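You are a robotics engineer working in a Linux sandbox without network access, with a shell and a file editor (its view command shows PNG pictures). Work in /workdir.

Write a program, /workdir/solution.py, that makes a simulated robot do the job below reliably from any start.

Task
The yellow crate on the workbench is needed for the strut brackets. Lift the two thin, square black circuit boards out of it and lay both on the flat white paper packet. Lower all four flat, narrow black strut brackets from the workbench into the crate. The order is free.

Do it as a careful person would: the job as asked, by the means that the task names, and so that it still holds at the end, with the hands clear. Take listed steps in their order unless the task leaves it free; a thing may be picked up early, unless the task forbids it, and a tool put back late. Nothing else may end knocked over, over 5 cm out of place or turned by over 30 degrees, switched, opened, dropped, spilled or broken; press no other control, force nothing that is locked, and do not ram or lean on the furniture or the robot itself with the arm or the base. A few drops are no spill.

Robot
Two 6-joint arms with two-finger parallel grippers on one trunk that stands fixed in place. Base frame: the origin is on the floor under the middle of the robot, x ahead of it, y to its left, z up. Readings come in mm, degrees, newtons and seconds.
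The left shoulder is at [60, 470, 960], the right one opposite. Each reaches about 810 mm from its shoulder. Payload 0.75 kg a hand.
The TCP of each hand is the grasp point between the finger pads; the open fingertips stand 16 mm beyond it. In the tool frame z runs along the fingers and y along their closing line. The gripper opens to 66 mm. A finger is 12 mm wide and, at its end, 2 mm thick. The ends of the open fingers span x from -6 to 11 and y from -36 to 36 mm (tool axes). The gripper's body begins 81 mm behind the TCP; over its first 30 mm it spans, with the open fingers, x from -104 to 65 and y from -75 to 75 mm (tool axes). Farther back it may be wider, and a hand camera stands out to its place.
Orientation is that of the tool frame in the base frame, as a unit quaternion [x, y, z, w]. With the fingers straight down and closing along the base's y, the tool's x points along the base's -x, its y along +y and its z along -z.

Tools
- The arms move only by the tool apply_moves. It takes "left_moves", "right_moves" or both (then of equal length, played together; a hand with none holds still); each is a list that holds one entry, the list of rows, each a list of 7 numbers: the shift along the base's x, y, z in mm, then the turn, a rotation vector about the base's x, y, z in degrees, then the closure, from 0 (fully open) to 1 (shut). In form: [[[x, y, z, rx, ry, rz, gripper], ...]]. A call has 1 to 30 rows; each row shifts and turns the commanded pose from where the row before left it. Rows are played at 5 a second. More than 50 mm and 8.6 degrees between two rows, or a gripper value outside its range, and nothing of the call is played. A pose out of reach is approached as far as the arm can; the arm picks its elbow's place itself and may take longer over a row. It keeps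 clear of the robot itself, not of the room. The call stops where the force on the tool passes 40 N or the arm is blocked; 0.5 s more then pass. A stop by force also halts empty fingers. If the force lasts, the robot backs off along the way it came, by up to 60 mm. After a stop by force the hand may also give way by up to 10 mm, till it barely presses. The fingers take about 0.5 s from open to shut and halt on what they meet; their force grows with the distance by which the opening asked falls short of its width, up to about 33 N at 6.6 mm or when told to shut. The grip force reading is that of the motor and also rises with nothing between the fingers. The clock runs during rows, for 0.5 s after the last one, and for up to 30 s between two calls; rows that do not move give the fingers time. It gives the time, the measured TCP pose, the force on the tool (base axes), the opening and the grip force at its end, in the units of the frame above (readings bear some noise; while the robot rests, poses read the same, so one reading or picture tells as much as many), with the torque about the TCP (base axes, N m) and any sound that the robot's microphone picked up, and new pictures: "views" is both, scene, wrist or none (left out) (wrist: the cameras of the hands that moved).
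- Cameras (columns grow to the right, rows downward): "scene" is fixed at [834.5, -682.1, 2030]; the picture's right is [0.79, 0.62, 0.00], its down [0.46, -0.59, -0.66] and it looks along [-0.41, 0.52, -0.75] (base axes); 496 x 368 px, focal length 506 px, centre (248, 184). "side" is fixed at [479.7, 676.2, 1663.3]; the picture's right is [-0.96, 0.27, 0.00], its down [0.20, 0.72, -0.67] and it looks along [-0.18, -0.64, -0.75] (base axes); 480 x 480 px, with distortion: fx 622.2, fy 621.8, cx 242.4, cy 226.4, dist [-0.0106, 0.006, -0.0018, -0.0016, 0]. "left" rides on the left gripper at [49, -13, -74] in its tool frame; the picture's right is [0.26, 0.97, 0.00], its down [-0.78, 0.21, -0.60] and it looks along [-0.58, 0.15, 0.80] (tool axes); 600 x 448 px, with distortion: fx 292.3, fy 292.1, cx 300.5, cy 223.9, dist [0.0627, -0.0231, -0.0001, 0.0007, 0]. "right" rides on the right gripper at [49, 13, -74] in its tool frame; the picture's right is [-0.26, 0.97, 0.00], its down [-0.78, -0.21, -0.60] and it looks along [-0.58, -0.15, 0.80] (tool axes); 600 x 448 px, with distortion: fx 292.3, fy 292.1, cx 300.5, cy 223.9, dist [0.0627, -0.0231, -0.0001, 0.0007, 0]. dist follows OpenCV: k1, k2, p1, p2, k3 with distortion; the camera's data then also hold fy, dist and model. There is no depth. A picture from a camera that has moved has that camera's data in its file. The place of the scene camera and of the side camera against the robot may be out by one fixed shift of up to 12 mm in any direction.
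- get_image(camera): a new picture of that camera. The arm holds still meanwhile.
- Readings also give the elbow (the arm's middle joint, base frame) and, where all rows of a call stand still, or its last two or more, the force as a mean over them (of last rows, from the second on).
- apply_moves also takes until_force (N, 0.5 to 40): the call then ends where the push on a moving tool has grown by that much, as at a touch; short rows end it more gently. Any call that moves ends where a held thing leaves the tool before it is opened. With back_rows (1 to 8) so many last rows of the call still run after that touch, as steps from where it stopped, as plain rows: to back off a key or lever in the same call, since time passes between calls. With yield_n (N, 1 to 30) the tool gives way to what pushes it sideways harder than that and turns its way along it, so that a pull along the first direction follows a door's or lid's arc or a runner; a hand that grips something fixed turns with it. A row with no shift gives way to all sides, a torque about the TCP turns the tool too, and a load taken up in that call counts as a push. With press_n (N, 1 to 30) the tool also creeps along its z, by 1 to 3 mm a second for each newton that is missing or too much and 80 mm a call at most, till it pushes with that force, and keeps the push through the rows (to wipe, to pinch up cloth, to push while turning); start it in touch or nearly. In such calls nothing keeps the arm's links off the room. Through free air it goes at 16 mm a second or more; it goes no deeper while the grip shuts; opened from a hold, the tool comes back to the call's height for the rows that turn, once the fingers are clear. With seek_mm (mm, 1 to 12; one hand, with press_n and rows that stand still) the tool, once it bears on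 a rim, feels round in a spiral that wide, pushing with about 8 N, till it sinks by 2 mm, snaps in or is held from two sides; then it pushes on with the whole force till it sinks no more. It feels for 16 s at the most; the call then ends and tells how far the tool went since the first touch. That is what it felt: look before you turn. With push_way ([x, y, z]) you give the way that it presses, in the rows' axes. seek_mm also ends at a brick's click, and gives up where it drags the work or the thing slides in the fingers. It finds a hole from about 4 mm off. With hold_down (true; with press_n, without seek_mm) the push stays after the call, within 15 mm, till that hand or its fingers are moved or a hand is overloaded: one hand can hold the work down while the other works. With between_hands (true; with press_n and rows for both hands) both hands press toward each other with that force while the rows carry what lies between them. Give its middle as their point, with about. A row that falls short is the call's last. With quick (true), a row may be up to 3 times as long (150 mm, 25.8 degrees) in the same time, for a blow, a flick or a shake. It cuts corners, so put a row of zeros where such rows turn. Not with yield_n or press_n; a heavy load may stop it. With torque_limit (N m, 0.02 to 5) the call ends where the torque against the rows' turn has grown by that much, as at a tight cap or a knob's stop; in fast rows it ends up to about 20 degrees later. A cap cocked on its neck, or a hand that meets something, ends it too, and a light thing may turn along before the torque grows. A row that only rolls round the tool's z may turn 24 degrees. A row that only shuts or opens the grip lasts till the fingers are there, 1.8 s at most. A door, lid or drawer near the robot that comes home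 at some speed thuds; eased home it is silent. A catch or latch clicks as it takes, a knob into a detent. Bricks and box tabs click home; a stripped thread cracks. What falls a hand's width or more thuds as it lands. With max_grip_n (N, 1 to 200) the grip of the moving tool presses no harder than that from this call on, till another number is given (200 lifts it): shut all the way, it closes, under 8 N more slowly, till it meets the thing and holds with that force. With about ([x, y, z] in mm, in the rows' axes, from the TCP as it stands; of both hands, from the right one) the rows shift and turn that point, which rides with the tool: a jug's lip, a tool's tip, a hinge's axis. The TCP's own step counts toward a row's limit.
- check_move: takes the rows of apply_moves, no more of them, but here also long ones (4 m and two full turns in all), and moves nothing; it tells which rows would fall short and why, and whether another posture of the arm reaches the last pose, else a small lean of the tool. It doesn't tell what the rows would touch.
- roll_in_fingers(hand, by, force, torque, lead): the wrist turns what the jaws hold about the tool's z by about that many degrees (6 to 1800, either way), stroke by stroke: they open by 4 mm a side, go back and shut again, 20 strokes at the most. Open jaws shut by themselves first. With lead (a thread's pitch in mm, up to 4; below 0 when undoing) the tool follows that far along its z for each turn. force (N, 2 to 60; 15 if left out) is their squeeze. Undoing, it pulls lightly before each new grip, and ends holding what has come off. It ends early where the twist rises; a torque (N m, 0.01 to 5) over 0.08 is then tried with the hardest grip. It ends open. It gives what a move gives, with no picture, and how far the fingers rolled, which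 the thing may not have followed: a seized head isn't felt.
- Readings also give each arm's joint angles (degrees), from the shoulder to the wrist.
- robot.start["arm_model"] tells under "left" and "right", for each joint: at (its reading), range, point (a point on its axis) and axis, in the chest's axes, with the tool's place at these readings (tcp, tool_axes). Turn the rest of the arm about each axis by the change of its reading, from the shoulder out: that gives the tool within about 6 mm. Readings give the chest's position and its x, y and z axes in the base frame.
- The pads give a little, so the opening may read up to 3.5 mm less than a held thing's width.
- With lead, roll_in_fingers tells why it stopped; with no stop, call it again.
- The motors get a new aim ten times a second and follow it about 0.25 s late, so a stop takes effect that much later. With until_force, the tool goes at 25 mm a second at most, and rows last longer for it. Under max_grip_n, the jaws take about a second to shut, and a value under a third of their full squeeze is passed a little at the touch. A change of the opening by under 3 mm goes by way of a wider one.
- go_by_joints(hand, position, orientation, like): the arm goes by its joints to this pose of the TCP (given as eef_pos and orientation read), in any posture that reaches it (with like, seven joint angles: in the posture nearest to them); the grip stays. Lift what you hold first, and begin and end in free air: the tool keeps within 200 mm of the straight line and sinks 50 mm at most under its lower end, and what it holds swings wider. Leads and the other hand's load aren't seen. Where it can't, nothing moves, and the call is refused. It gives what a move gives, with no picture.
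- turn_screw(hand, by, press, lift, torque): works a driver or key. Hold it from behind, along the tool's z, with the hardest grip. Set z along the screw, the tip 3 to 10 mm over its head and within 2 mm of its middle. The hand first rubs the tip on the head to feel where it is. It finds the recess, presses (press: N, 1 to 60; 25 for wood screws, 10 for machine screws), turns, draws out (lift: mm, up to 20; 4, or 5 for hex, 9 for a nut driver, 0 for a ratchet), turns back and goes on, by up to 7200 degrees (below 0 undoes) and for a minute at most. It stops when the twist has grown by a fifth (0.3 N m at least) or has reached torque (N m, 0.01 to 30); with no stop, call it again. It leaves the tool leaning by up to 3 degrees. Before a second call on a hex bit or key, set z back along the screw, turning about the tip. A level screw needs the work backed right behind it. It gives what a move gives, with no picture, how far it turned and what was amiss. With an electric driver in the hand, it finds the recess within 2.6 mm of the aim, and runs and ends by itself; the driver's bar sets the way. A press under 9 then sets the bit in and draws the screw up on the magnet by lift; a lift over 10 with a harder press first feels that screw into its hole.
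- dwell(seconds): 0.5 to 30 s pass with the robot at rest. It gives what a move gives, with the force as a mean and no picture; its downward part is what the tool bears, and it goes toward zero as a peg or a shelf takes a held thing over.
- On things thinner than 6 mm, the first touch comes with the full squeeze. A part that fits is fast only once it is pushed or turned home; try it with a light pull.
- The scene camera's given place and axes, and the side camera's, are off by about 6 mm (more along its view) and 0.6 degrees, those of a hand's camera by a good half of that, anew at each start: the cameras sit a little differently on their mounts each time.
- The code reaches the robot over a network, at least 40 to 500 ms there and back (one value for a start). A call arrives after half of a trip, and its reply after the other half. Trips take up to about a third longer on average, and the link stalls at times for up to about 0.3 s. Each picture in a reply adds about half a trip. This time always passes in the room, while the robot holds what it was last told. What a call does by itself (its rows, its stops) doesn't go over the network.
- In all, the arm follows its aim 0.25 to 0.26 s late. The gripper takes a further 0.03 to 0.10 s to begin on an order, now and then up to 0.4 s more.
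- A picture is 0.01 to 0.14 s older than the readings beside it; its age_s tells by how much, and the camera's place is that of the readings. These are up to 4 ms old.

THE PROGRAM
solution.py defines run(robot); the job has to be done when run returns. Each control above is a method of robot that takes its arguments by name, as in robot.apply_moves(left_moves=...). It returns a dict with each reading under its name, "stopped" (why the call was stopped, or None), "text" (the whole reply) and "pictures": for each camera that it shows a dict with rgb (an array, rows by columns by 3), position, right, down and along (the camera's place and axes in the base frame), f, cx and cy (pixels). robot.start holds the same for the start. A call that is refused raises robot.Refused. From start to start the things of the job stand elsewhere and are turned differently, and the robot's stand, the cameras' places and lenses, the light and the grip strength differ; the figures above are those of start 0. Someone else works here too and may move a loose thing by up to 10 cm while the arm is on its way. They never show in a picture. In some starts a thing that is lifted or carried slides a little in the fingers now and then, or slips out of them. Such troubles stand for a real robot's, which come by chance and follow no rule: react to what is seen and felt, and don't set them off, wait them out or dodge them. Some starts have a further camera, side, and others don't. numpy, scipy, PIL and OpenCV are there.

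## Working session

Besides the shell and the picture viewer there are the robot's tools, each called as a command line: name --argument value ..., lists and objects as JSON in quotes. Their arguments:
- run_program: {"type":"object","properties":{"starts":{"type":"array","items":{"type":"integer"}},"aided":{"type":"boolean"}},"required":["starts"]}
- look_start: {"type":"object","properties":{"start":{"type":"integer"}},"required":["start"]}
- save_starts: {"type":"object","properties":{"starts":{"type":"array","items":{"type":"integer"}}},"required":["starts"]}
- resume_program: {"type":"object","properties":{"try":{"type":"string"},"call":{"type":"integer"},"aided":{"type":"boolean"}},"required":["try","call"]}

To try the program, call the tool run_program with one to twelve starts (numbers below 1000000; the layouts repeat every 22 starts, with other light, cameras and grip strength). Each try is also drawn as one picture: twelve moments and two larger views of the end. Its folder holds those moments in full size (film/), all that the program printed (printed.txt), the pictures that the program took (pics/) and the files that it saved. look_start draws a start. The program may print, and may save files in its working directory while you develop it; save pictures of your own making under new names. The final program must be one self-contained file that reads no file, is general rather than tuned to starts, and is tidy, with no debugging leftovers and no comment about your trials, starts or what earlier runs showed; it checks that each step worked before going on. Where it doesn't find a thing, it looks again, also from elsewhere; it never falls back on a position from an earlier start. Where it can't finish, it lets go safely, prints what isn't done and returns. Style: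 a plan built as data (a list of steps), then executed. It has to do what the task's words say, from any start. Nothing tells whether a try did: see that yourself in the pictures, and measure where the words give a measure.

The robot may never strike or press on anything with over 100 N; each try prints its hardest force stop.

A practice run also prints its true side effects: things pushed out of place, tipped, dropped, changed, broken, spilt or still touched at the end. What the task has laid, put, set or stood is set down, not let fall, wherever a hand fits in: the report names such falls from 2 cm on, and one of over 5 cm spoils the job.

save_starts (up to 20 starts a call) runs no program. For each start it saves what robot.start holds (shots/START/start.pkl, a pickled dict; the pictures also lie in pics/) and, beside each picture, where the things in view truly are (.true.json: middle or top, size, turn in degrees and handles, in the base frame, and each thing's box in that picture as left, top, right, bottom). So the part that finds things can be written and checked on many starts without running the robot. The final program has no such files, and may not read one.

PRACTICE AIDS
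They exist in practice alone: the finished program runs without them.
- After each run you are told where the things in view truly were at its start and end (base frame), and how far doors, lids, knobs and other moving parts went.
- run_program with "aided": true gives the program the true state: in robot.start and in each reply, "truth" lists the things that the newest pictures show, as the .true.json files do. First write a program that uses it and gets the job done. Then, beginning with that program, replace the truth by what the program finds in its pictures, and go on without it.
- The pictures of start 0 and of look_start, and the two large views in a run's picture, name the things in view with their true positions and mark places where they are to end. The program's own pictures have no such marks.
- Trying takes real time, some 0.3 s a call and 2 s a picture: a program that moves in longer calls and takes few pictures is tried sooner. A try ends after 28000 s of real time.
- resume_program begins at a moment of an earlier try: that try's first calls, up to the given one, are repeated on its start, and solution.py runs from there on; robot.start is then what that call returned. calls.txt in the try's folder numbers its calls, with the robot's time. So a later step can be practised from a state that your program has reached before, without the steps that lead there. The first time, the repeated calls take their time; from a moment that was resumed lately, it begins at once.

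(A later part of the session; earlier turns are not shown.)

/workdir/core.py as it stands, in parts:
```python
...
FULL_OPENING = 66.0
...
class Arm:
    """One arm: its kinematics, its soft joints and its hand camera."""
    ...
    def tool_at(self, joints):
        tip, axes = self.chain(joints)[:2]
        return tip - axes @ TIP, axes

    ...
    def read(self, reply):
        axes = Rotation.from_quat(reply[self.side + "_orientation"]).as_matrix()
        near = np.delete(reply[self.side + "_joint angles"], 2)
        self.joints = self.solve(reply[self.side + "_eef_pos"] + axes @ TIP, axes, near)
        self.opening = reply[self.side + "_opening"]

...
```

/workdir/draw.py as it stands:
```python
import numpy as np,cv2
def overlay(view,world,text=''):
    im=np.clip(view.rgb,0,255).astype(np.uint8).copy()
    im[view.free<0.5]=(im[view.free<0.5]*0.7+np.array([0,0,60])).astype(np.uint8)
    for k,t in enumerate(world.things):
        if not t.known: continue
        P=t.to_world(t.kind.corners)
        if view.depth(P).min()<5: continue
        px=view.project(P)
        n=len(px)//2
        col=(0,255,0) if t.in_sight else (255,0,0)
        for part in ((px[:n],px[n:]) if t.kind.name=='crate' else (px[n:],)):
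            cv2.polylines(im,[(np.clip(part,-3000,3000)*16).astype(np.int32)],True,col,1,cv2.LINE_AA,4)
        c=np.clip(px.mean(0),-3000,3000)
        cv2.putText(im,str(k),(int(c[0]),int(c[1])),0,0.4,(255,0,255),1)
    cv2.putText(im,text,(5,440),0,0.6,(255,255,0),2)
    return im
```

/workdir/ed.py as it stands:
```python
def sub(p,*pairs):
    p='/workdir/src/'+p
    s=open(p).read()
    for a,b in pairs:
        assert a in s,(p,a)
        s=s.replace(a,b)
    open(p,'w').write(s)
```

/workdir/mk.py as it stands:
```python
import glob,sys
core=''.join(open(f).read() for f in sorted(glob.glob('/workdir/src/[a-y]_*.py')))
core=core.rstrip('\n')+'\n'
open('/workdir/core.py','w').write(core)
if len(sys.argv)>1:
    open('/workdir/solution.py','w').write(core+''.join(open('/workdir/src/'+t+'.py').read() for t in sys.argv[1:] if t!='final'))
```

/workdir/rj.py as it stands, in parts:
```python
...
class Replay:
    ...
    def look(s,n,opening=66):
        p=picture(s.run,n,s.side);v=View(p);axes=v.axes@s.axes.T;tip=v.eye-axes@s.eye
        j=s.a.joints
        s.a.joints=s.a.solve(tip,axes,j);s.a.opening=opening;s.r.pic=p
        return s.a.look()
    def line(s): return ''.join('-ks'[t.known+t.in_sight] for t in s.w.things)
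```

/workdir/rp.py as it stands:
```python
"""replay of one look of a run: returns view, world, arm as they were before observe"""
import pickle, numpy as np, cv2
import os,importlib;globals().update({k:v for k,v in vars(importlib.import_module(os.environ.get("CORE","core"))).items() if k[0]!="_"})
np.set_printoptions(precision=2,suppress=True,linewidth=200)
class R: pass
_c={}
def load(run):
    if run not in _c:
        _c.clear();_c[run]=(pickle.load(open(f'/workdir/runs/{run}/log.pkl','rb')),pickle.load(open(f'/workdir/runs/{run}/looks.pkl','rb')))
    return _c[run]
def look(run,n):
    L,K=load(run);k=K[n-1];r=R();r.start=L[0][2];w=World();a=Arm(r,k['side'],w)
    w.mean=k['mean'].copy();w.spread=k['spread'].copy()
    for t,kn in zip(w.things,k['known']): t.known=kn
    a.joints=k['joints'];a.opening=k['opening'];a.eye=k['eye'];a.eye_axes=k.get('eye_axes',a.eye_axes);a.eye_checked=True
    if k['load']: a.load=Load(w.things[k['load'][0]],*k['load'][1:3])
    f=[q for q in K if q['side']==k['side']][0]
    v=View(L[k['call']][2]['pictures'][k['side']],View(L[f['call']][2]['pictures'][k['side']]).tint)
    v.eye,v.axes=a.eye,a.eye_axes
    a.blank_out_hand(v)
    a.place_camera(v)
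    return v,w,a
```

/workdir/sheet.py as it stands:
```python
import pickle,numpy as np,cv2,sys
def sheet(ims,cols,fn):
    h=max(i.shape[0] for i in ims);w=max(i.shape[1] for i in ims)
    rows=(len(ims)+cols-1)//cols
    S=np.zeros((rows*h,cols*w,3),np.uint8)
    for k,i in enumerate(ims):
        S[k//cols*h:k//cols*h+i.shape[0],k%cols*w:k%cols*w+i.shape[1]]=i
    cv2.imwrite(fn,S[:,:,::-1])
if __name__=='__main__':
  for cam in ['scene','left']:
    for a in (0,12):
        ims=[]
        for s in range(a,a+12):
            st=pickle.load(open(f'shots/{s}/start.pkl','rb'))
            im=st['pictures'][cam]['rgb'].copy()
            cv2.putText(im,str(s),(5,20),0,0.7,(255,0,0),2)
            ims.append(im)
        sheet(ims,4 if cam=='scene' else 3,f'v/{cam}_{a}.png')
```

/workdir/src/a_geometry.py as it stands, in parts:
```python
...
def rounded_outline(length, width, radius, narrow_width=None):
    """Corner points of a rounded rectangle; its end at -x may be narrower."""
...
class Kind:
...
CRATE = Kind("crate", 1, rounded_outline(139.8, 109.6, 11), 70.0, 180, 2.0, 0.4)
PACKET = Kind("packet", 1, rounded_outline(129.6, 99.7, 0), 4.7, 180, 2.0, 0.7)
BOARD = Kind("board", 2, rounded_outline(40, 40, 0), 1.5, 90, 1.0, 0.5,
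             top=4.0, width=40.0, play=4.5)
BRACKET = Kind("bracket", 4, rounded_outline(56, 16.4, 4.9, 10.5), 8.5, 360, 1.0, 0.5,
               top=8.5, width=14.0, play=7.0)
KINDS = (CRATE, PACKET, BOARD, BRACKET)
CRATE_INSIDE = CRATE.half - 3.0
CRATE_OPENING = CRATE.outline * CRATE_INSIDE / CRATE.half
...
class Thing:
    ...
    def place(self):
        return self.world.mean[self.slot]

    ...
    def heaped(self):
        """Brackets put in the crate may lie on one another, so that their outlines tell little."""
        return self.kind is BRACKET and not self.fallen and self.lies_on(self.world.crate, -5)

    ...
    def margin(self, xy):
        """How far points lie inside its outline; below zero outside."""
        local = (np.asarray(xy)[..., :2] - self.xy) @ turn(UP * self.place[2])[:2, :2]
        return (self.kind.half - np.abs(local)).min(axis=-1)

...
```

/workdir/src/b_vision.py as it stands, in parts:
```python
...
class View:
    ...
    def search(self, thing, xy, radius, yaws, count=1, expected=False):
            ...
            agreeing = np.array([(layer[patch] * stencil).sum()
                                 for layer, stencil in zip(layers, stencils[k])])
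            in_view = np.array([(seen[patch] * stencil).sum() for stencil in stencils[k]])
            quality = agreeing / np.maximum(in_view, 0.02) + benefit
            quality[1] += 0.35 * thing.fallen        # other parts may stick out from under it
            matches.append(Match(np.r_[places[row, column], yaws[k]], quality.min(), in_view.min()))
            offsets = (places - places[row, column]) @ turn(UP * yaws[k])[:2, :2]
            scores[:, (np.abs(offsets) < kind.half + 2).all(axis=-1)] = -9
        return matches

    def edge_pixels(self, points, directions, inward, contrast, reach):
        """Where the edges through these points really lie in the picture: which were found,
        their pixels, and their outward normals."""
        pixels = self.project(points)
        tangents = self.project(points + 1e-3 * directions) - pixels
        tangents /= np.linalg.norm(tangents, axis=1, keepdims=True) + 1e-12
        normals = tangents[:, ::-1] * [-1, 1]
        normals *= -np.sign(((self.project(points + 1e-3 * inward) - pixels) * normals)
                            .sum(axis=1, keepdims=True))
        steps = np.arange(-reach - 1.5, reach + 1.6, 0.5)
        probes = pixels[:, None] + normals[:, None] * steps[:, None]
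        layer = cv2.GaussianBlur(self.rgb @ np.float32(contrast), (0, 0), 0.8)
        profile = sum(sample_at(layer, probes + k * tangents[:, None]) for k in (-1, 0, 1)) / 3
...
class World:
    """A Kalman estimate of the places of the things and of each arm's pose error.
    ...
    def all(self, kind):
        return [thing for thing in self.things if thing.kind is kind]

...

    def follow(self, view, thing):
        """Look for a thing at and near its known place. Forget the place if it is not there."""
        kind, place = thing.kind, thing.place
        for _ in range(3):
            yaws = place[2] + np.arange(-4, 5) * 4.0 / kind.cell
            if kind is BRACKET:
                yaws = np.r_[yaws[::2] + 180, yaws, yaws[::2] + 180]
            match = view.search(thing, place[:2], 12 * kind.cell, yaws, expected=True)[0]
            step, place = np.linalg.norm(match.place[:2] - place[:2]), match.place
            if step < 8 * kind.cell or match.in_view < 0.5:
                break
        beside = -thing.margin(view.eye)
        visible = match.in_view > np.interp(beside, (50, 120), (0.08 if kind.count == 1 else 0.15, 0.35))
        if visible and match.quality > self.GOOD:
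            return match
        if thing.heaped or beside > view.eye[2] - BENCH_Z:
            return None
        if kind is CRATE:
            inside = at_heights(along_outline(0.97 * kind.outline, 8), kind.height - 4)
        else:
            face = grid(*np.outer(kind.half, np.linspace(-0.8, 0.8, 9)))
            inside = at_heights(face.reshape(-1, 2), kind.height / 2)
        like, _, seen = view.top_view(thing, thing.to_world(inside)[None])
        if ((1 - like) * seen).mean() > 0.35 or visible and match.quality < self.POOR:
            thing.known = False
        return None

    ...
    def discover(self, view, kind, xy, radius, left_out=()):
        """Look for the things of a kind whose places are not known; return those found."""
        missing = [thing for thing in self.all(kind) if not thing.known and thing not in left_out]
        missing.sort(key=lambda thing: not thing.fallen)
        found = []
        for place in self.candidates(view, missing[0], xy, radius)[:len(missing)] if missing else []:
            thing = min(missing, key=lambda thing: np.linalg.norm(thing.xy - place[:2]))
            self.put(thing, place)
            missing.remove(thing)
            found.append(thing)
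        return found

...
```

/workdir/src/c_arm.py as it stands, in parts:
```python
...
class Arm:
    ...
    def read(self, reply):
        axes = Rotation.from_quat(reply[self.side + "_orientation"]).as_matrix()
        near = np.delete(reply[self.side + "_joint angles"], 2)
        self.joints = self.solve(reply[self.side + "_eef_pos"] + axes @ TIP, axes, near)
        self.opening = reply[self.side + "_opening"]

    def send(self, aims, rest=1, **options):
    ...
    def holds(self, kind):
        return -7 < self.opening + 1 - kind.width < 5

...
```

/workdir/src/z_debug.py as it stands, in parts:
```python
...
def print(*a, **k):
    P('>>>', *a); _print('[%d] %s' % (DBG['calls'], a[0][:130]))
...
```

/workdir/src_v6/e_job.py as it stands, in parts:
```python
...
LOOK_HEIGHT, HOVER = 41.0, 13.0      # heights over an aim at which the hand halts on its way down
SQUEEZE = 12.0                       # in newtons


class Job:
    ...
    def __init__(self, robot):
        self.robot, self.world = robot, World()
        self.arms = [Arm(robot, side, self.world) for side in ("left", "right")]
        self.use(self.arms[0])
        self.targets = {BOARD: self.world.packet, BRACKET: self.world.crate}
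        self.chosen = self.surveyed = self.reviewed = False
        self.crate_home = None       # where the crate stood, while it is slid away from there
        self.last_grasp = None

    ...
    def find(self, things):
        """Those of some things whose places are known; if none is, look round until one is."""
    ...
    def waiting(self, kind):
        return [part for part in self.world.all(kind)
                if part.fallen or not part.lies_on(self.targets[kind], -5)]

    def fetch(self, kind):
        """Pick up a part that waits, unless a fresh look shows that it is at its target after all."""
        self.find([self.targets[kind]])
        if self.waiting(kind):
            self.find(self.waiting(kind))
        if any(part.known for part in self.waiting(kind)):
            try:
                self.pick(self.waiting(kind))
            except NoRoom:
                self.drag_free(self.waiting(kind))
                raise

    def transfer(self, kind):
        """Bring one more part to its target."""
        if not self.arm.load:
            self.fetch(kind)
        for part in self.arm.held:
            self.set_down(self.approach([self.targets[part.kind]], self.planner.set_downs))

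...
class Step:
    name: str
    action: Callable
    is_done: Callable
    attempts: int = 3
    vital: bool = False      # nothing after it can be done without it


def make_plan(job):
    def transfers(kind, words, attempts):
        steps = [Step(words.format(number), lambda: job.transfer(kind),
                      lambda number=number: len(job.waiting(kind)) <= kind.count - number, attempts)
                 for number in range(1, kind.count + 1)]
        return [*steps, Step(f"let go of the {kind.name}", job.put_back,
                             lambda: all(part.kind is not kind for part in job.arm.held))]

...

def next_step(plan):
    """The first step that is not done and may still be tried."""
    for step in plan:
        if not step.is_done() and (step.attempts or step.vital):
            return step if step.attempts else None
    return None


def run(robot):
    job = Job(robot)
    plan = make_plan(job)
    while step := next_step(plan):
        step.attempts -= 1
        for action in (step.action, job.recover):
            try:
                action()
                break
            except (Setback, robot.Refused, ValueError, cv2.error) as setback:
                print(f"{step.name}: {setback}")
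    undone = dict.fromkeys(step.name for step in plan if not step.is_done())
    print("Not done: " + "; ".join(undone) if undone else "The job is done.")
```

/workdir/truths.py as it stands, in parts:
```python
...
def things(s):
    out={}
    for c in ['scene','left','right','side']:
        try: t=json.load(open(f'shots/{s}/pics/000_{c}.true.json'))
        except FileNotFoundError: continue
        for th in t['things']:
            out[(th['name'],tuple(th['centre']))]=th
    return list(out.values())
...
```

View /workdir/v/s.png

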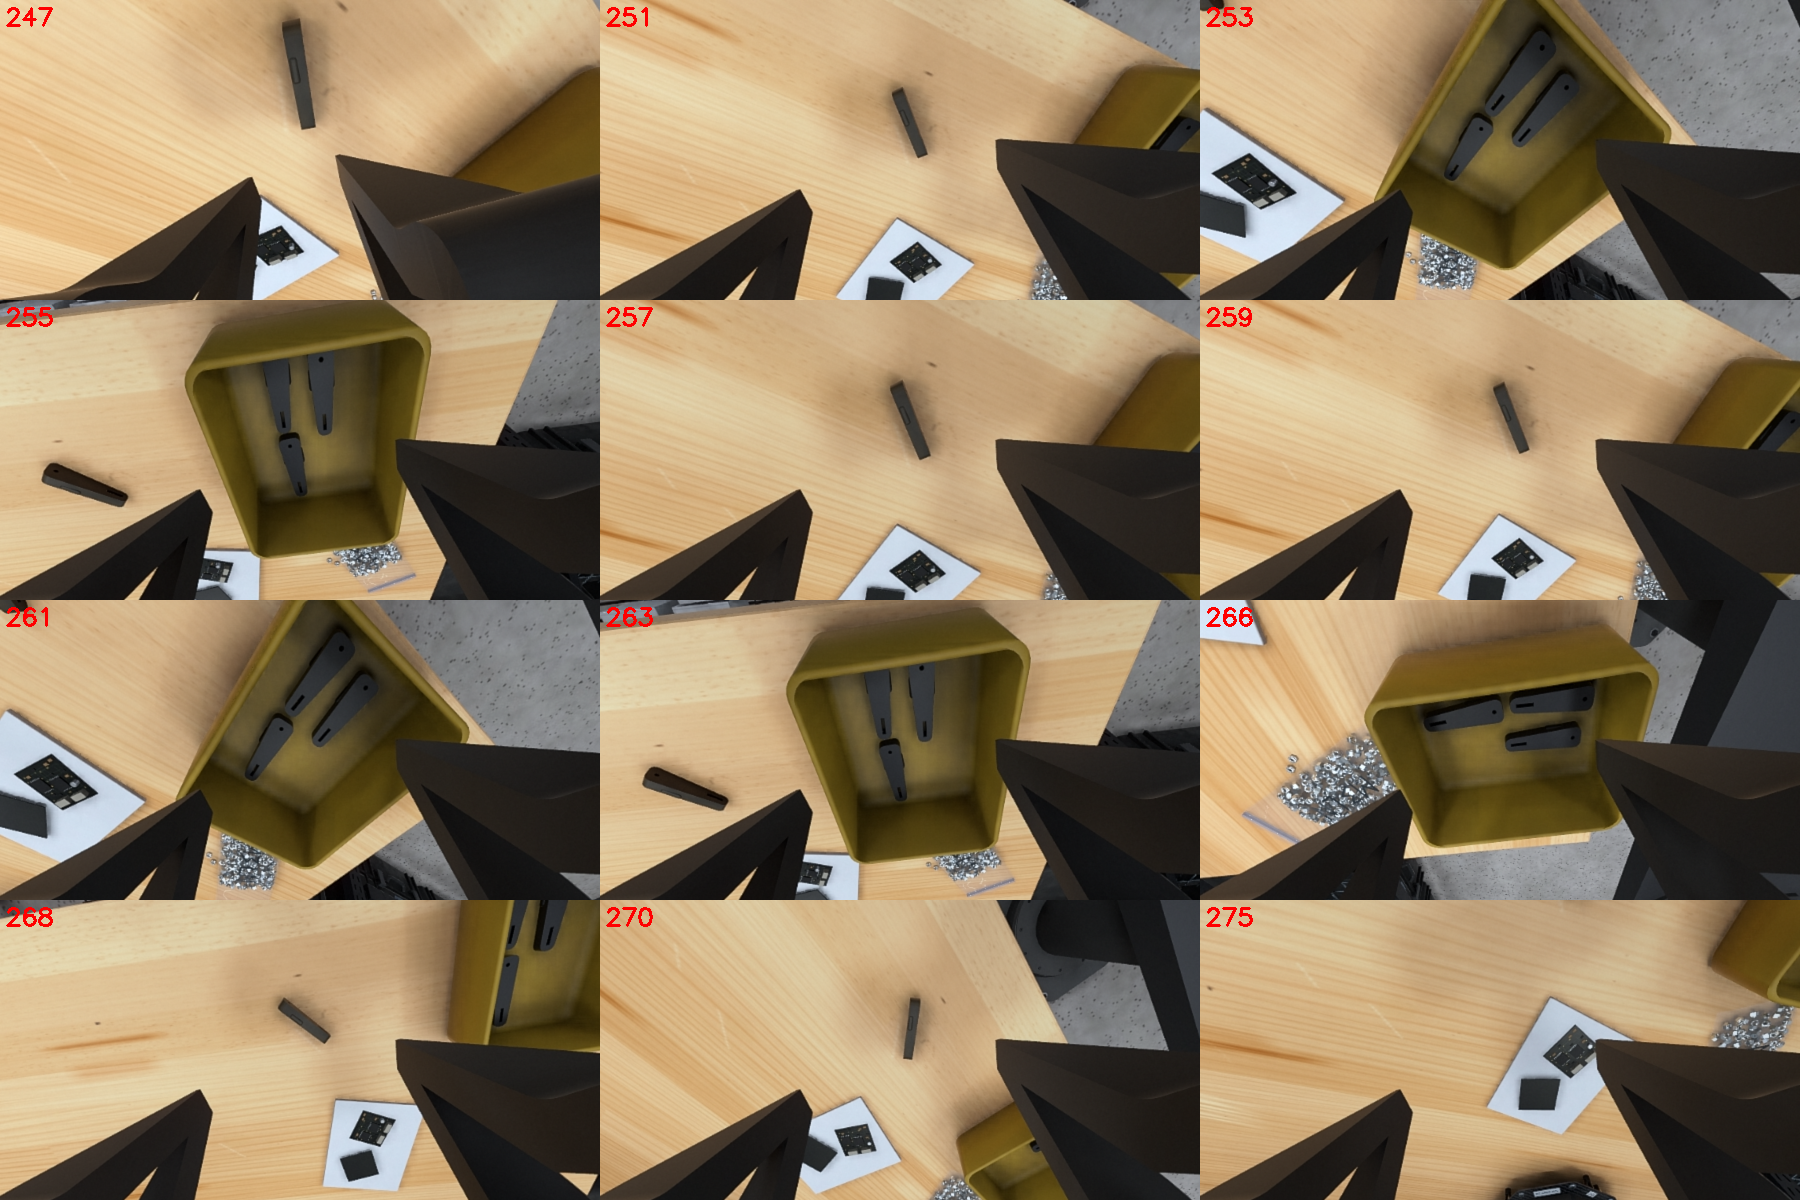

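```bash
cd /workdir && python3 - <<'E'
from ed import sub
sub('a_geometry.py',
("""KINDS = (CRATE, PACKET, BOARD, BRACKET)
""","""BRACKET_ON_EDGE = Kind("bracket", 4, rounded_outline(56, 8.5, 0), 14.0, 180, 1.0, 0.5,
                       top=14.0, width=8.5, play=7.0)
KINDS = (CRATE, PACKET, BOARD, BRACKET)
TIPPED_OVER = {BRACKET: BRACKET_ON_EDGE, BRACKET_ON_EDGE: BRACKET}
"""),
("return self.kind is BRACKET and not self.fallen and","return self.kind.name == BRACKET.name and not self.fallen and"))
sub('b_vision.py',
("if thing.kind is kind]","if thing.kind.name == kind.name]"),
('''    def follow(self, view, thing):
        """Look for a thing at and near its known place. Forget the place if it is not there."""
        kind, place''','''    def match_near(self, view, thing):
        """The best match for a thing at or near its known place."""
        kind, place'''),
('''                break
        beside = -thing.margin(view.eye)
''','''                break
        return match

    def follow(self, view, thing):
        """Look for a thing where it is known to be. Forget the place if it is not there."""
        kind, match = thing.kind, self.match_near(view, thing)
        if kind in TIPPED_OVER and not thing.heaped and match.in_view > 0.6 and match.quality < 0.6:
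            thing.kind = TIPPED_OVER[kind]
            other = self.match_near(view, thing)
            if other.in_view > 0.6 and other.quality > max(match.quality + 0.15, kind.convincing):
                return other
            thing.kind = kind
        beside = -thing.margin(view.eye)
'''),
('''        missing.sort(key=lambda thing: not thing.fallen)
        found = []
''','''        missing.sort(key=lambda thing: not thing.fallen)
        for thing in missing:
            thing.kind = kind
        found = []
'''))
sub('c_arm.py',("        return -7 < self.opening + 1 - kind.width < 5","        return max(kind.width - 8, 3) < self.opening < kind.width + 4"))
sub('e_job.py',
("self.targets = {BOARD: self.world.packet, BRACKET: self.world.crate}","self.targets = {BOARD.name: self.world.packet, BRACKET.name: self.world.crate}"),
("self.targets[kind], -5","self.targets[kind.name], -5"),
("self.find([self.targets[kind]])","self.find([self.targets[kind.name]])"),
("self.targets[part.kind]","self.targets[part.kind.name]"),
("all(part.kind is not kind for part in job.arm.held)","all(part.kind.name != kind.name for part in job.arm.held)"))
E
python3 mk.py; cat > t42.py <<'E'
from rj import *
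R=Replay('037_start7079','right');w,a=R.w,R.a;ims=[]
g=World.match_near;q=[]
def fl(self,v,t):
    m=g(self,v,t)
    if t.kind.name=='bracket' and not t.heaped: q.append('%d%s%.2f/%.2f'%(w.things.index(t),'E' if t.kind is BRACKET_ON_EDGE else 'f',m.quality,m.in_view))
    return m
World.match_near=fl
for n,o in [(4,66),(7,66),(9,66),(12,66),(50,66),(79,66),(84,66),(89,66),(92,66),(99,0),(101,0),(105,0),(114,66),(118,66),(247,28),(251,66),(253,66),(255,66),(257,66),(259,66),(263,66),(268,66),(270,66)]:
    q.clear();v=R.look(n,o);print(n,R.line(),' '.join(q),[t.place.round(1) for t in w.things if t.kind is BRACKET_ON_EDGE])
    if n in (105,114,118,247,251,255): ims.append(overlay(v,w,str(n))[:320])
sheet.sheet(ims,3,'v/s.png')
E
python3 t42.py
```

```text
4 -s--ssss  []
7 -s--ssss 4f0.81/1.00 5f0.85/0.95 6f0.82/0.97 7f0.91/0.73 []
9 -s--kkkk 4f0.54/0.00 5f0.83/0.06 6f0.60/0.00 7f0.60/0.00 []
12 skssssss 4f0.75/0.93 5f0.79/0.71 6f0.83/0.97 7f0.77/0.62 []
50 sksssssk 4f0.81/0.64 5f0.78/0.94 6f0.84/0.96 7f0.69/0.09 []
79 skksssss 4f0.81/0.72 5f0.75/0.36 6f0.82/0.84 7f0.84/0.72 []
84 sssskkss 4f0.43/0.00 5f0.11/0.01 6f0.85/0.50 7f0.82/0.69 []
89 ssssssss 4f0.80/0.70 5f0.72/0.92 6f0.77/0.84 7f0.82/0.71 []
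92 ssssssss 4f0.75/1.00 5f0.71/0.96 6f0.79/0.84 7f0.81/0.64 []
99 kkksskss 4f0.86/0.56 5f0.53/0.04 6f0.72/0.81 7f0.80/0.73 []
101 kkkskkss 4f0.83/0.17 5f0.60/0.00 6f0.89/0.23 7f0.89/0.65 []
105 kkkskkks 4f0.58/0.00 5f0.60/0.00 6f0.48/0.00 7f0.90/0.56 []
114 kssssss- 4f0.70/1.00 5f0.72/0.91 6f0.82/0.90 7f0.10/1.00 7E0.32/1.00 []
118 ksssssss 4f0.80/0.81 5f0.74/0.88 6f0.83/0.90 []
247 kks----s 4f-1.00/0.17 5f-0.51/0.01 6f-1.00/0.07 7f0.20/1.00 7E0.66/1.00 [array([ 415.7, -205.3, -135. ])]
251 ksss---s 7E0.56/1.00 7f0.18/1.00 [array([ 415.7, -205.3, -135. ])]
253 sksssssk 7E0.68/0.04 [array([ 415.4, -205.9, -135.2])]
255 ssssssss 7E0.54/0.96 7f0.66/0.99 [array([ 414.9, -206.9, -134.9])]
257 kssskkks 7E0.58/1.00 7f0.21/1.00 [array([ 415.7, -205.8, -135.1])]
259 kssskkks 7E0.57/1.00 7f0.19/1.00 [array([ 416. , -205.7, -135.2])]
263 ssssssss 7E0.54/0.88 7f0.66/0.94 [array([ 415.2, -206.4, -135. ])]
268 kssskssk 7E0.38/1.00 7f0.09/1.00 [array([ 415. , -206.2, -135.1])]
270 sssskkks 7E0.62/1.00 [array([ 415.2, -206.5, -135.7])]
```

View /workdir/v/s.png

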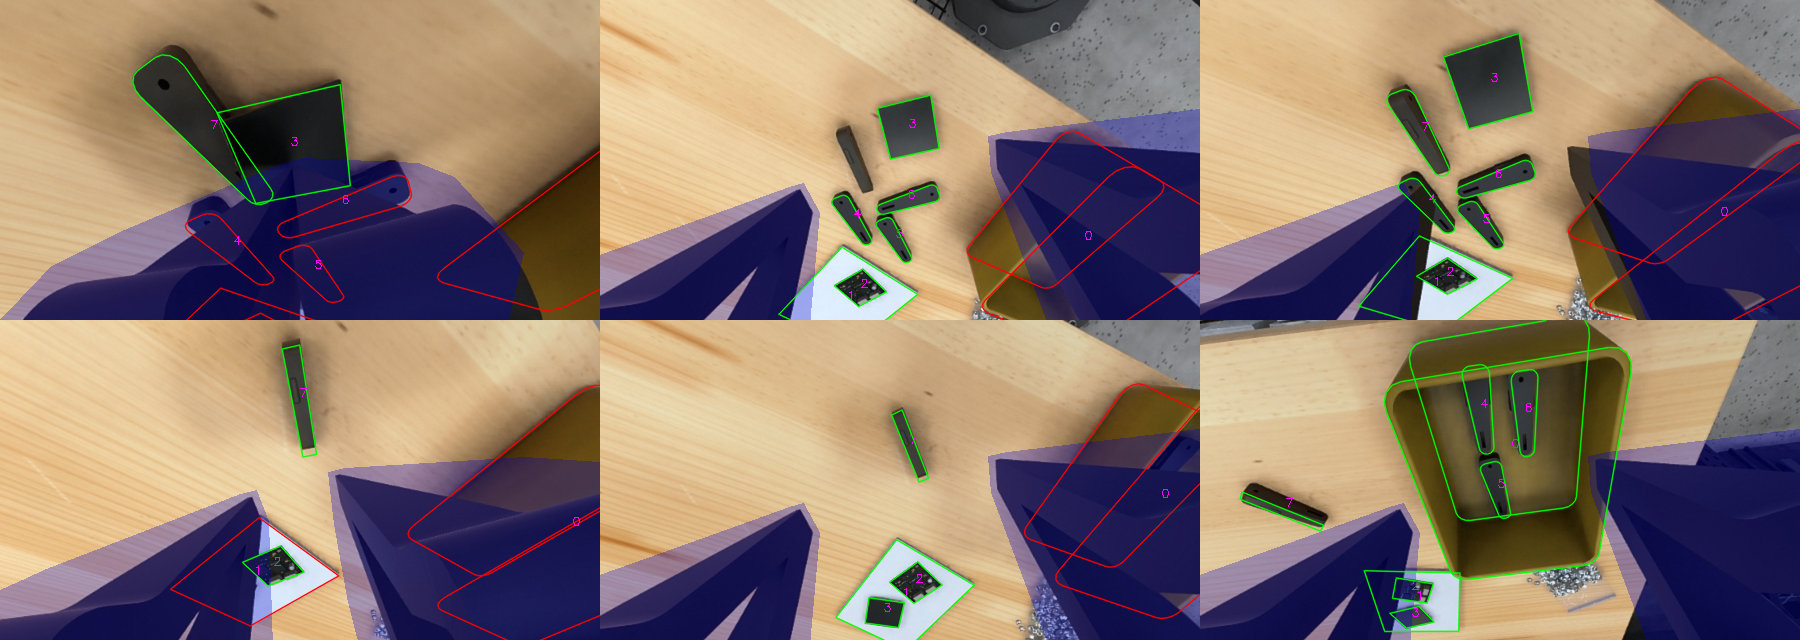

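```bash
cd /workdir && cat > t43.py <<'E'
from rj import *
R=Replay('037_start7079','right');w,a=R.w,R.a;V=[]
for n,o in [(4,66),(7,66),(9,66),(12,66),(50,66),(79,66),(92,66),(114,66),(118,66),(247,28),(251,66),(255,66),(257,66),(263,66),(268,66),(270,66)]:
    v=R.look(n,o)
    if n>=114: V.append(v)
t=w.things[7]
for L,W,H in [(56,8.5,14),(56,8.5,10),(54,8.5,12),(54,7.5,12),(54,7.5,14),(54,6.5,14),(52,7.5,12),(52,6.5,12)]:
    t.kind=Kind('bracket',4,rounded_outline(L,W,0),H,180,1.0,0.5)
    print(L,W,H,np.array([w.match_near(v,t).quality for v in V]))
t.kind=BRACKET;print('flat',np.array([w.match_near(v,t).quality for v in V]))
E
python3 t43.py; python3 -c "
import json;print([ (t['name'],t.get('size')) for t in json.load(open('/workdir/shots/7079/pics/000_scene.true.json'))][:12])" 2>&1 | tail -3 | cut -c1-600
```

```text
56 8.5 14 [0.33 0.54 0.63 0.56 0.54 0.58 0.54 0.38 0.62]
56 8.5 10 [0.45 0.67 0.68 0.63 0.75 0.65 0.75 0.48 0.65]
54 8.5 12 [0.44 0.67 0.71 0.65 0.71 0.68 0.7  0.47 0.69]
54 7.5 12 [0.56 0.76 0.79 0.78 0.77 0.8  0.75 0.6  0.76]
54 7.5 14 [0.48 0.66 0.79 0.75 0.65 0.77 0.65 0.56 0.74]
54 6.5 14 [0.58 0.76 0.83 0.82 0.71 0.85 0.7  0.67 0.79]
52 7.5 12 [0.6  0.81 0.87 0.83 0.8  0.85 0.79 0.66 0.83]
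52 6.5 12 [0.67 0.83 0.89 0.89 0.81 0.91 0.8  0.77 0.88]
flat [0.13 0.37 0.21 0.18 0.66 0.19 0.66 0.09 0.2 ]
    import json;print([ (t['name'],t.get('size')) for t in json.load(open('/workdir/shots/7079/pics/000_scene.true.json'))][:12])
                         ~^^^^^^^^
TypeError: string indices must be integers, not 'str'
```

```bash
cd /workdir && python3 -c "
import json;d=json.load(open('/workdir/shots/7079/pics/000_scene.true.json'));print(str(d)[:100]);import re;print(re.findall(r'strut bracket.{0,200}',str(d))[:1])"
python3 - <<'E'
from ed import sub
sub('a_geometry.py',("""rounded_outline(56, 8.5, 0), 14.0, 180, 1.0, 0.5,
                       top=14.0, width=8.5, play=7.0)""","""rounded_outline(53, 7.5, 0), 12.0, 180, 1.0, 0.5,
                       top=14.0, width=8.0, play=7.0)"""))
sub('c_arm.py',("""        self.opening = reply[self.side + "_opening"]
""","""        self.opening, self.time = reply[self.side + "_opening"], reply["time_s"]
"""))
E
python3 mk.py; python3 t42.py | tail -11 | cut -c1-120; grep -n "time_s" start0/*.txt 2>/dev/null | head -2; python3 -c "
import pickle;print(pickle.load(open('/workdir/shots/7079/start.pkl','rb'))['time_s'])"
```

```text
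{'time_s': 0.0, 'things': [{'name': 'square sensor board', 'centre': [364.0, -20.0, 907.0], 'size': 
["strut bracket', 'centre': [427.0, -153.0, 904.0], 'size': [56.0, 16.0, 9.0], 'yaw': 141.0, 'tilt': 0, 'foot_top_z': [900.0, 909.0], 'box': [150, 220, 167, 241]}, {'name': 'yellow crate', 'centre': [389.0, -20.0, 9"]
114 ksssssss 4f0.70/1.00 5f0.72/0.91 6f0.82/0.90 7f0.10/1.00 7E0.53/1.00 [array([ 415.7, -207. , -126.2])]
118 ksssssss 4f0.79/0.81 5f0.74/0.88 6f0.84/0.90 7E0.76/1.00 [array([ 415.6, -207.1, -129.9])]
247 kks----s 4f-1.00/0.17 5f0.53/0.00 6f-1.00/0.07 7E0.83/1.00 [array([ 415.1, -206.7, -132.6])]
251 ksss---s 7E0.79/1.00 [array([ 415.1, -206.4, -133.1])]
253 sksssssk 7E0.80/0.05 [array([ 414.9, -206.9, -133.2])]
255 ssssssss 7E0.79/0.99 [array([ 415.6, -206. , -134.5])]
257 kssskkks 7E0.81/1.00 [array([ 415.2, -206.4, -134. ])]
259 kssskkks 7E0.82/1.00 [array([ 415.5, -206.4, -133.9])]
263 ssssssss 7E0.77/0.94 [array([ 414.7, -206.7, -134.8])]
268 ksssksss 7E0.65/1.00 [array([ 415.1, -206.7, -134.5])]
270 sssskkks 7E0.77/1.00 [array([ 415.3, -206.5, -135.1])]
0.0
```

```bash
cd /workdir && python3 - <<'E'
from ed import sub
sub('e_job.py',
("""SQUEEZE = 12.0                       # in newtons
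""","""SQUEEZE = 12.0                       # in newtons
PATIENCE = 1800.0                    # seconds after which nothing new is picked up
"""),
("""    vital: bool = False      # nothing after it can be done without it
""","""    vital: bool = False      # nothing after it can be done without it
    deadline: float = np.inf
"""),
("""                      lambda number=number: len(job.waiting(kind)) <= kind.count - number, attempts)
                 for number in range(1, kind.count + 1)]""","""                      lambda number=number: len(job.waiting(kind)) <= kind.count - number,
                      attempts, deadline=PATIENCE)
                 for number in range(1, kind.count + 1)]"""),
('''def next_step(plan):
    """The first step that is not done and may still be tried."""
    for step in plan:
        if not step.is_done() and (step.attempts or step.vital):
''','''def next_step(plan, time):
    """The first step that is not done and may still be tried."""
    for step in plan:
        if not step.is_done() and (step.attempts or step.vital) and time < step.deadline:
'''),
("while step := next_step(plan):","while step := next_step(plan, job.arm.time):"))
E
cat > src/z_resume.py <<'E'


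# ---- development: carry on from a resumed moment
import os
_run2 = run
def run(robot):
    now = robot.start
    saved = pickle.load(open('/workdir/shots/%s/start.pkl' % open('/workdir/resume_start.txt').read().strip(), 'rb'))
    class Resumed:
        start = saved
        def __getattr__(s, n): return getattr(robot, n)
    init = Arm.__init__
    def __init__(self, *a):
        init(self, *a)
        self.read(now)
        self.command, self.command_is_sure = self.tool_at(self.joints + self.lead), False
        self.closure = max(1 - self.opening / FULL_OPENING, 0.0)
    Arm.__init__ = __init__
    _run2(Resumed())
E
echo 7079 > resume_start.txt; python3 mk.py z_debug z_resume
awk '$4=="get_image"{n++} {print $0, n}' runs/037_start7079/calls.txt | sed -n 78,96p; python3 - <<'E'
import sys; sys.path.insert(0,'/workdir')
import glob,os
f=sorted(int(os.path.basename(x).split('_')[0]) for x in glob.glob('/workdir/runs/037_start7079/pics/*.png'))
f=[x for x in f if x]
print(f.index(114)+1)
E
```

```text
78 125.5 s apply_moves 24
79 130.4 s apply_moves 24
80 130.5 s get_image 25
81 133.1 s apply_moves 25
82 133.2 s get_image 26
83 134.9 s apply_moves 26
84 136.1 s apply_moves 26
85 137.3 s apply_moves 26
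86 137.3 s get_image 27
87 140.5 s apply_moves 27
88 141.5 s apply_moves 27
89 144.5 s apply_moves 27
90 146.8 s apply_moves 27
91 148.2 s apply_moves 27
92 150.6 s apply_moves 27
93 150.7 s get_image 28
94 152.9 s apply_moves 28
95 155.4 s apply_moves 28
96 155.5 s get_image 29
28
```

resume_program --try "037_start7079" --call 93

```text
start 7079: the program ran to its end; ended at 407 s after 159 calls; force stops 0; side effects: none; picture: runs/040_start7079/film.png
truly, at the start (base frame, mm): square sensor board middle [364.0, -20.0, 907.0], turned -90.0 degrees; white packet middle [581.0, -148.0, 902.0], turned 78.0 degrees; square sensor board middle [415.0, -20.0, 908.0], turned -90.0 degrees; strut bracket middle [427.0, -153.0, 904.0], turned 141.0 degrees; yellow crate middle [389.0, -20.0, 936.0], turned -90.0 degrees; strut bracket middle [472.0, -140.0, 904.0], turned -126.0 degrees; strut bracket middle [470.0, -184.0, 904.0], turned -127.0 degrees; strut bracket middle [419.0, -207.0, 904.0], turned -124.0 degrees; nut bag middle [548.0, 34.0, 909.0], turned -63.0 degrees
truly, at the end (base frame, mm): square sensor board middle [603.0, -160.0, 907.0], turned 50.0 degrees; white packet middle [579.0, -147.0, 902.0], turned 78.0 degrees; square sensor board middle [548.0, -143.0, 907.0], turned -26.0 degrees; strut bracket middle [358.0, -6.0, 908.0], turned -179.0 degrees; yellow crate middle [387.0, -19.0, 935.0], turned -89.0 degrees; strut bracket middle [360.0, -34.0, 908.0], turned -177.0 degrees; strut bracket middle [419.0, -2.0, 908.0], turned -177.0 degrees; strut bracket middle [422.0, -32.0, 911.0], turned -179.0 degrees; hex driver middle [372.0, -757.0, 909.0], turned 73.0 degrees; hex driver middle [489.0, -766.0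, 908.0], turned 4.0 degrees; cap screw middle [447.0, -798.0, 919.0], turned -85.0 degrees; cap screw middle [445.0, -813.0, 915.0], turned 55.0 degrees
[159] The job is done.
```

```bash
cd /workdir && grep -E "aim|grip|PLACED|>>>|discovered|touch" runs/040_start7079/debug.txt | cut -c1-150 | head -50
```

```text
[2 151s]   discovered crate 0 [376. -22.   0.]
[2 151s]   discovered packet 1 [ 574. -150.  -10.]
[2 151s]   discovered board 2 [ 369. -182.   40.]
[2 151s]   discovered board 3 [ 541. -146.  -25.]
[2 151s]   discovered bracket 4 [ 464.  -187.  -127.5]
[2 151s]   discovered bracket 5 [ 423. -154.  135.]
[2 151s]   discovered bracket 6 [ 465.  -144.  -127.5]
[4 158s]   discovered packet 1 [ 580.  -147.7  -15. ]
[4 158s]   discovered board 3 [ 551.  -143.7  -25. ]
[4 158s]   discovered bracket 4 [ 472.  -182.7 -127.5]
[4 158s]   discovered bracket 6 [ 475.  -138.7 -127.5]
[4 158s]   discovered bracket 5 [ 431.  -149.7  135. ]
[10 172s]   discovered crate 0 [390.4 -17.7   0. ]
[10 172s]   discovered board 2 [ 373.7 -176.4   40. ]
[10 172s]   discovered bracket 7 [ 418.7 -203.4 -135. ]
[18 186s]  aim board 2 [ 375.3 -178.9  900.6   41.     7.6    0. ] cost 0.0
[20 190s]   touch -2.2 off [-0.3 -0.8 -2.2  0.6 -0.  -0.2] lead [ 2.1 -0.8  0.1] F [-4.9, -4.7, 8.1]
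[21 192s]   grip 39.4 10.0 [ 376.8 -180.7  898.6   41.5    7.5   -0.2]
[29 205s]  aim packet 1 [ 600.9 -164.5  907.5   50.    18.    -2. ] cost 2.5
[32 209s]   touch 0.9 off [ 3.2  0.   0.9  0.2  0.5 -0.3] lead [ 3.  -2.7  1.5] F [-4.6, -2.4, 10.1]
[36 214s] PLACED 387,-19,1 577,-147,-12 603,-160,49 547,-144,-26 469,-184,-127 427,-152,137 470,-141,-126 413,-205,-133
[46 229s]  aim bracket 7 [ 416.4 -205.4  900.7   46.     8.3   -0.1] cost 0.0
[48 232s]   touch -3.3 off [-2.2  0.1 -3.3 -0.5 -0.4 -0. ] lead [ 2.2 -0.8  0.1] F [-3.7, -3.5, 8.5]
[49 235s]   grip 8.0 21.7 [ 418.9 -211.7  897.2   45.5    7.8   -0.6]
[58 250s]  aim crate 0 [417.  -35.3 905.6   1.7   8.6  -1.2] cost 0.3
[60 252s]   touch 0.5 off [ 1.1  1.5  0.5 -0.1  0.1 -0.2] lead [ 1.4 -0.8 -0. ] F [-8.9, -12.9, 3.0]
[64 257s] PLACED 385,-20,1 576,-148,-12 602,-162,49 546,-145,-26 468,-185,-127 426,-152,136 470,-141,-126 419,-34,-178
[72 268s]  aim bracket 4 [ 466.2 -188.3  901.    53.4   10.3    0.6] cost 0.2
[74 272s]   touch -0.4 off [-1.5  1.3 -0.4  0.4 -0.   0.2] lead [ 2.  -1.1  0.2] F [-6.7, -5.8, 7.8]
[75 275s]   grip 14.4 9.6 [ 468.2 -191.9  900.6   53.5   10.4    0.4]
[86 293s]  aim crate 0 [411.6  -4.3 906.4   0.2  10.3   4.7] cost 0.9
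[88 296s]   touch 0.8 off [0.5 0.1 0.8 0.  0.1 0.1] lead [ 2.  -1.6  0.6] F [3.3, 6.1, 12.1]
[92 300s] PLACED 385,-21,1 577,-149,-12 603,-162,49 546,-145,-26 417,-4,-178 426,-152,136 469,-142,-126 419,-34,-178
[101 312s]  aim bracket 6 [ 469.8 -141.6  900.7   53.6    7.7    0.1] cost 0.0
[103 316s]   touch -0.3 off [ 0.3  0.4 -0.3  0.2  0.1 -0.1] lead [ 2.1 -1.1  0.3] F [-11.8, -10.1, 7.1]
[104 319s]   grip 13.4 9.9 [ 472.  -142.5  900.1   53.8    7.8    0. ]
[113 334s]  aim crate 0 [357.9 -36.3 906.1   1.7   5.4  -2.7] cost 0.8
[116 338s]   touch -0.2 off [ 0.8 -0.6 -0.2 -0.1  0.2  0.1] lead [ 2.4 -1.   0.2] F [-2.4, -4.0, 12.6]
[120 343s] PLACED 385,-21,1 577,-149,-12 603,-162,49 546,-146,-26 417,-4,-178 426,-153,137 358,-36,-178 419,-34,-178
[133 360s]  aim bracket 5 [ 426.7 -153.   900.5  -42.1    6.     0. ] cost 0.7
[135 363s]   touch -0.5 off [ 0.6  0.9 -0.5  0.   0.   0.1] lead [ 1.5 -0.4 -0.7] F [-2.1, -3.2, 9.3]
[136 367s]   grip 13.4 9.9 [ 427.6 -153.   900.   -42.1    6.     0. ]
[145 384s]  aim crate 0 [356.9  -7.4 906.    1.2   3.5   3.1] cost 1.0
[147 387s]   touch -0.1 off [ 0.7  0.4 -0.1 -0.1  0.  -0.1] lead [ 1.8 -0.8  0.1] F [7.5, 11.9, 18.1]
[151 392s] PLACED 385,-21,0 577,-150,-12 603,-163,49 547,-147,-26 417,-4,-178 356,-7,181 358,-36,-178 419,-34,-178
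[159 407s] >>> The job is done.
```

View /workdir/runs/040_start7079/film.png

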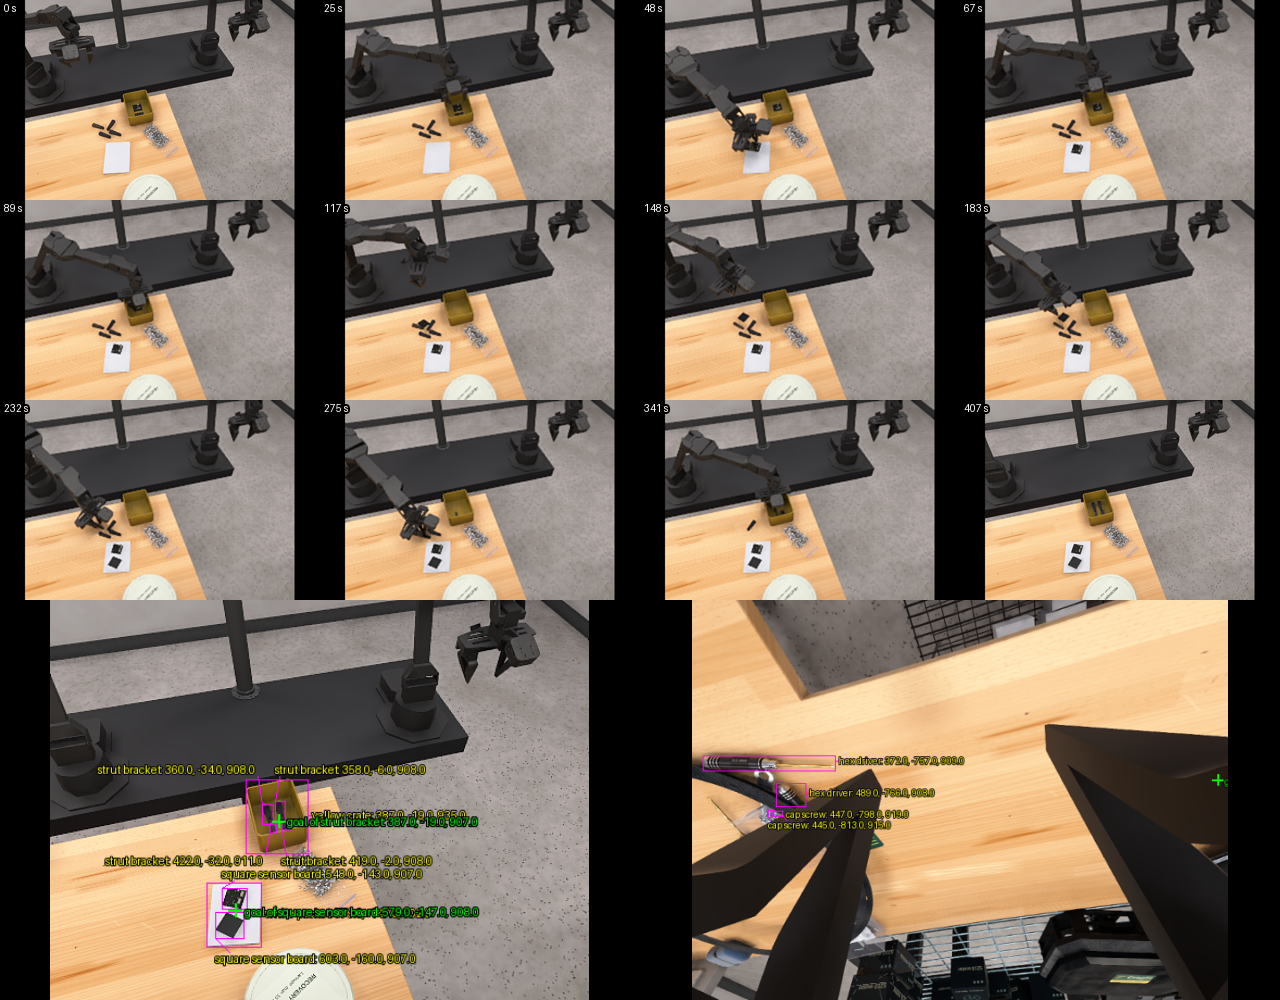

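```bash
cd /workdir && cp -r src src_v7 && python3 mk.py z_debug && python3 t36.py 0 035_start80 035_start88 032_start57 2>&1 | tail -3
```

```text
start80 tint 0.99 level 162 {}; start88 tint 0.97 level 177 {}; start57 tint 0.98 level 293 {'OFF br': 1}; 
TOTAL 0.0 {'OFF br': 1, 'find bo': 6, 'find br': 30, 'find cr': 3, 'find pa': 7, 'see bo': 59, 'see br': 112, 'see cr': 30, 'see pa': 17}
```

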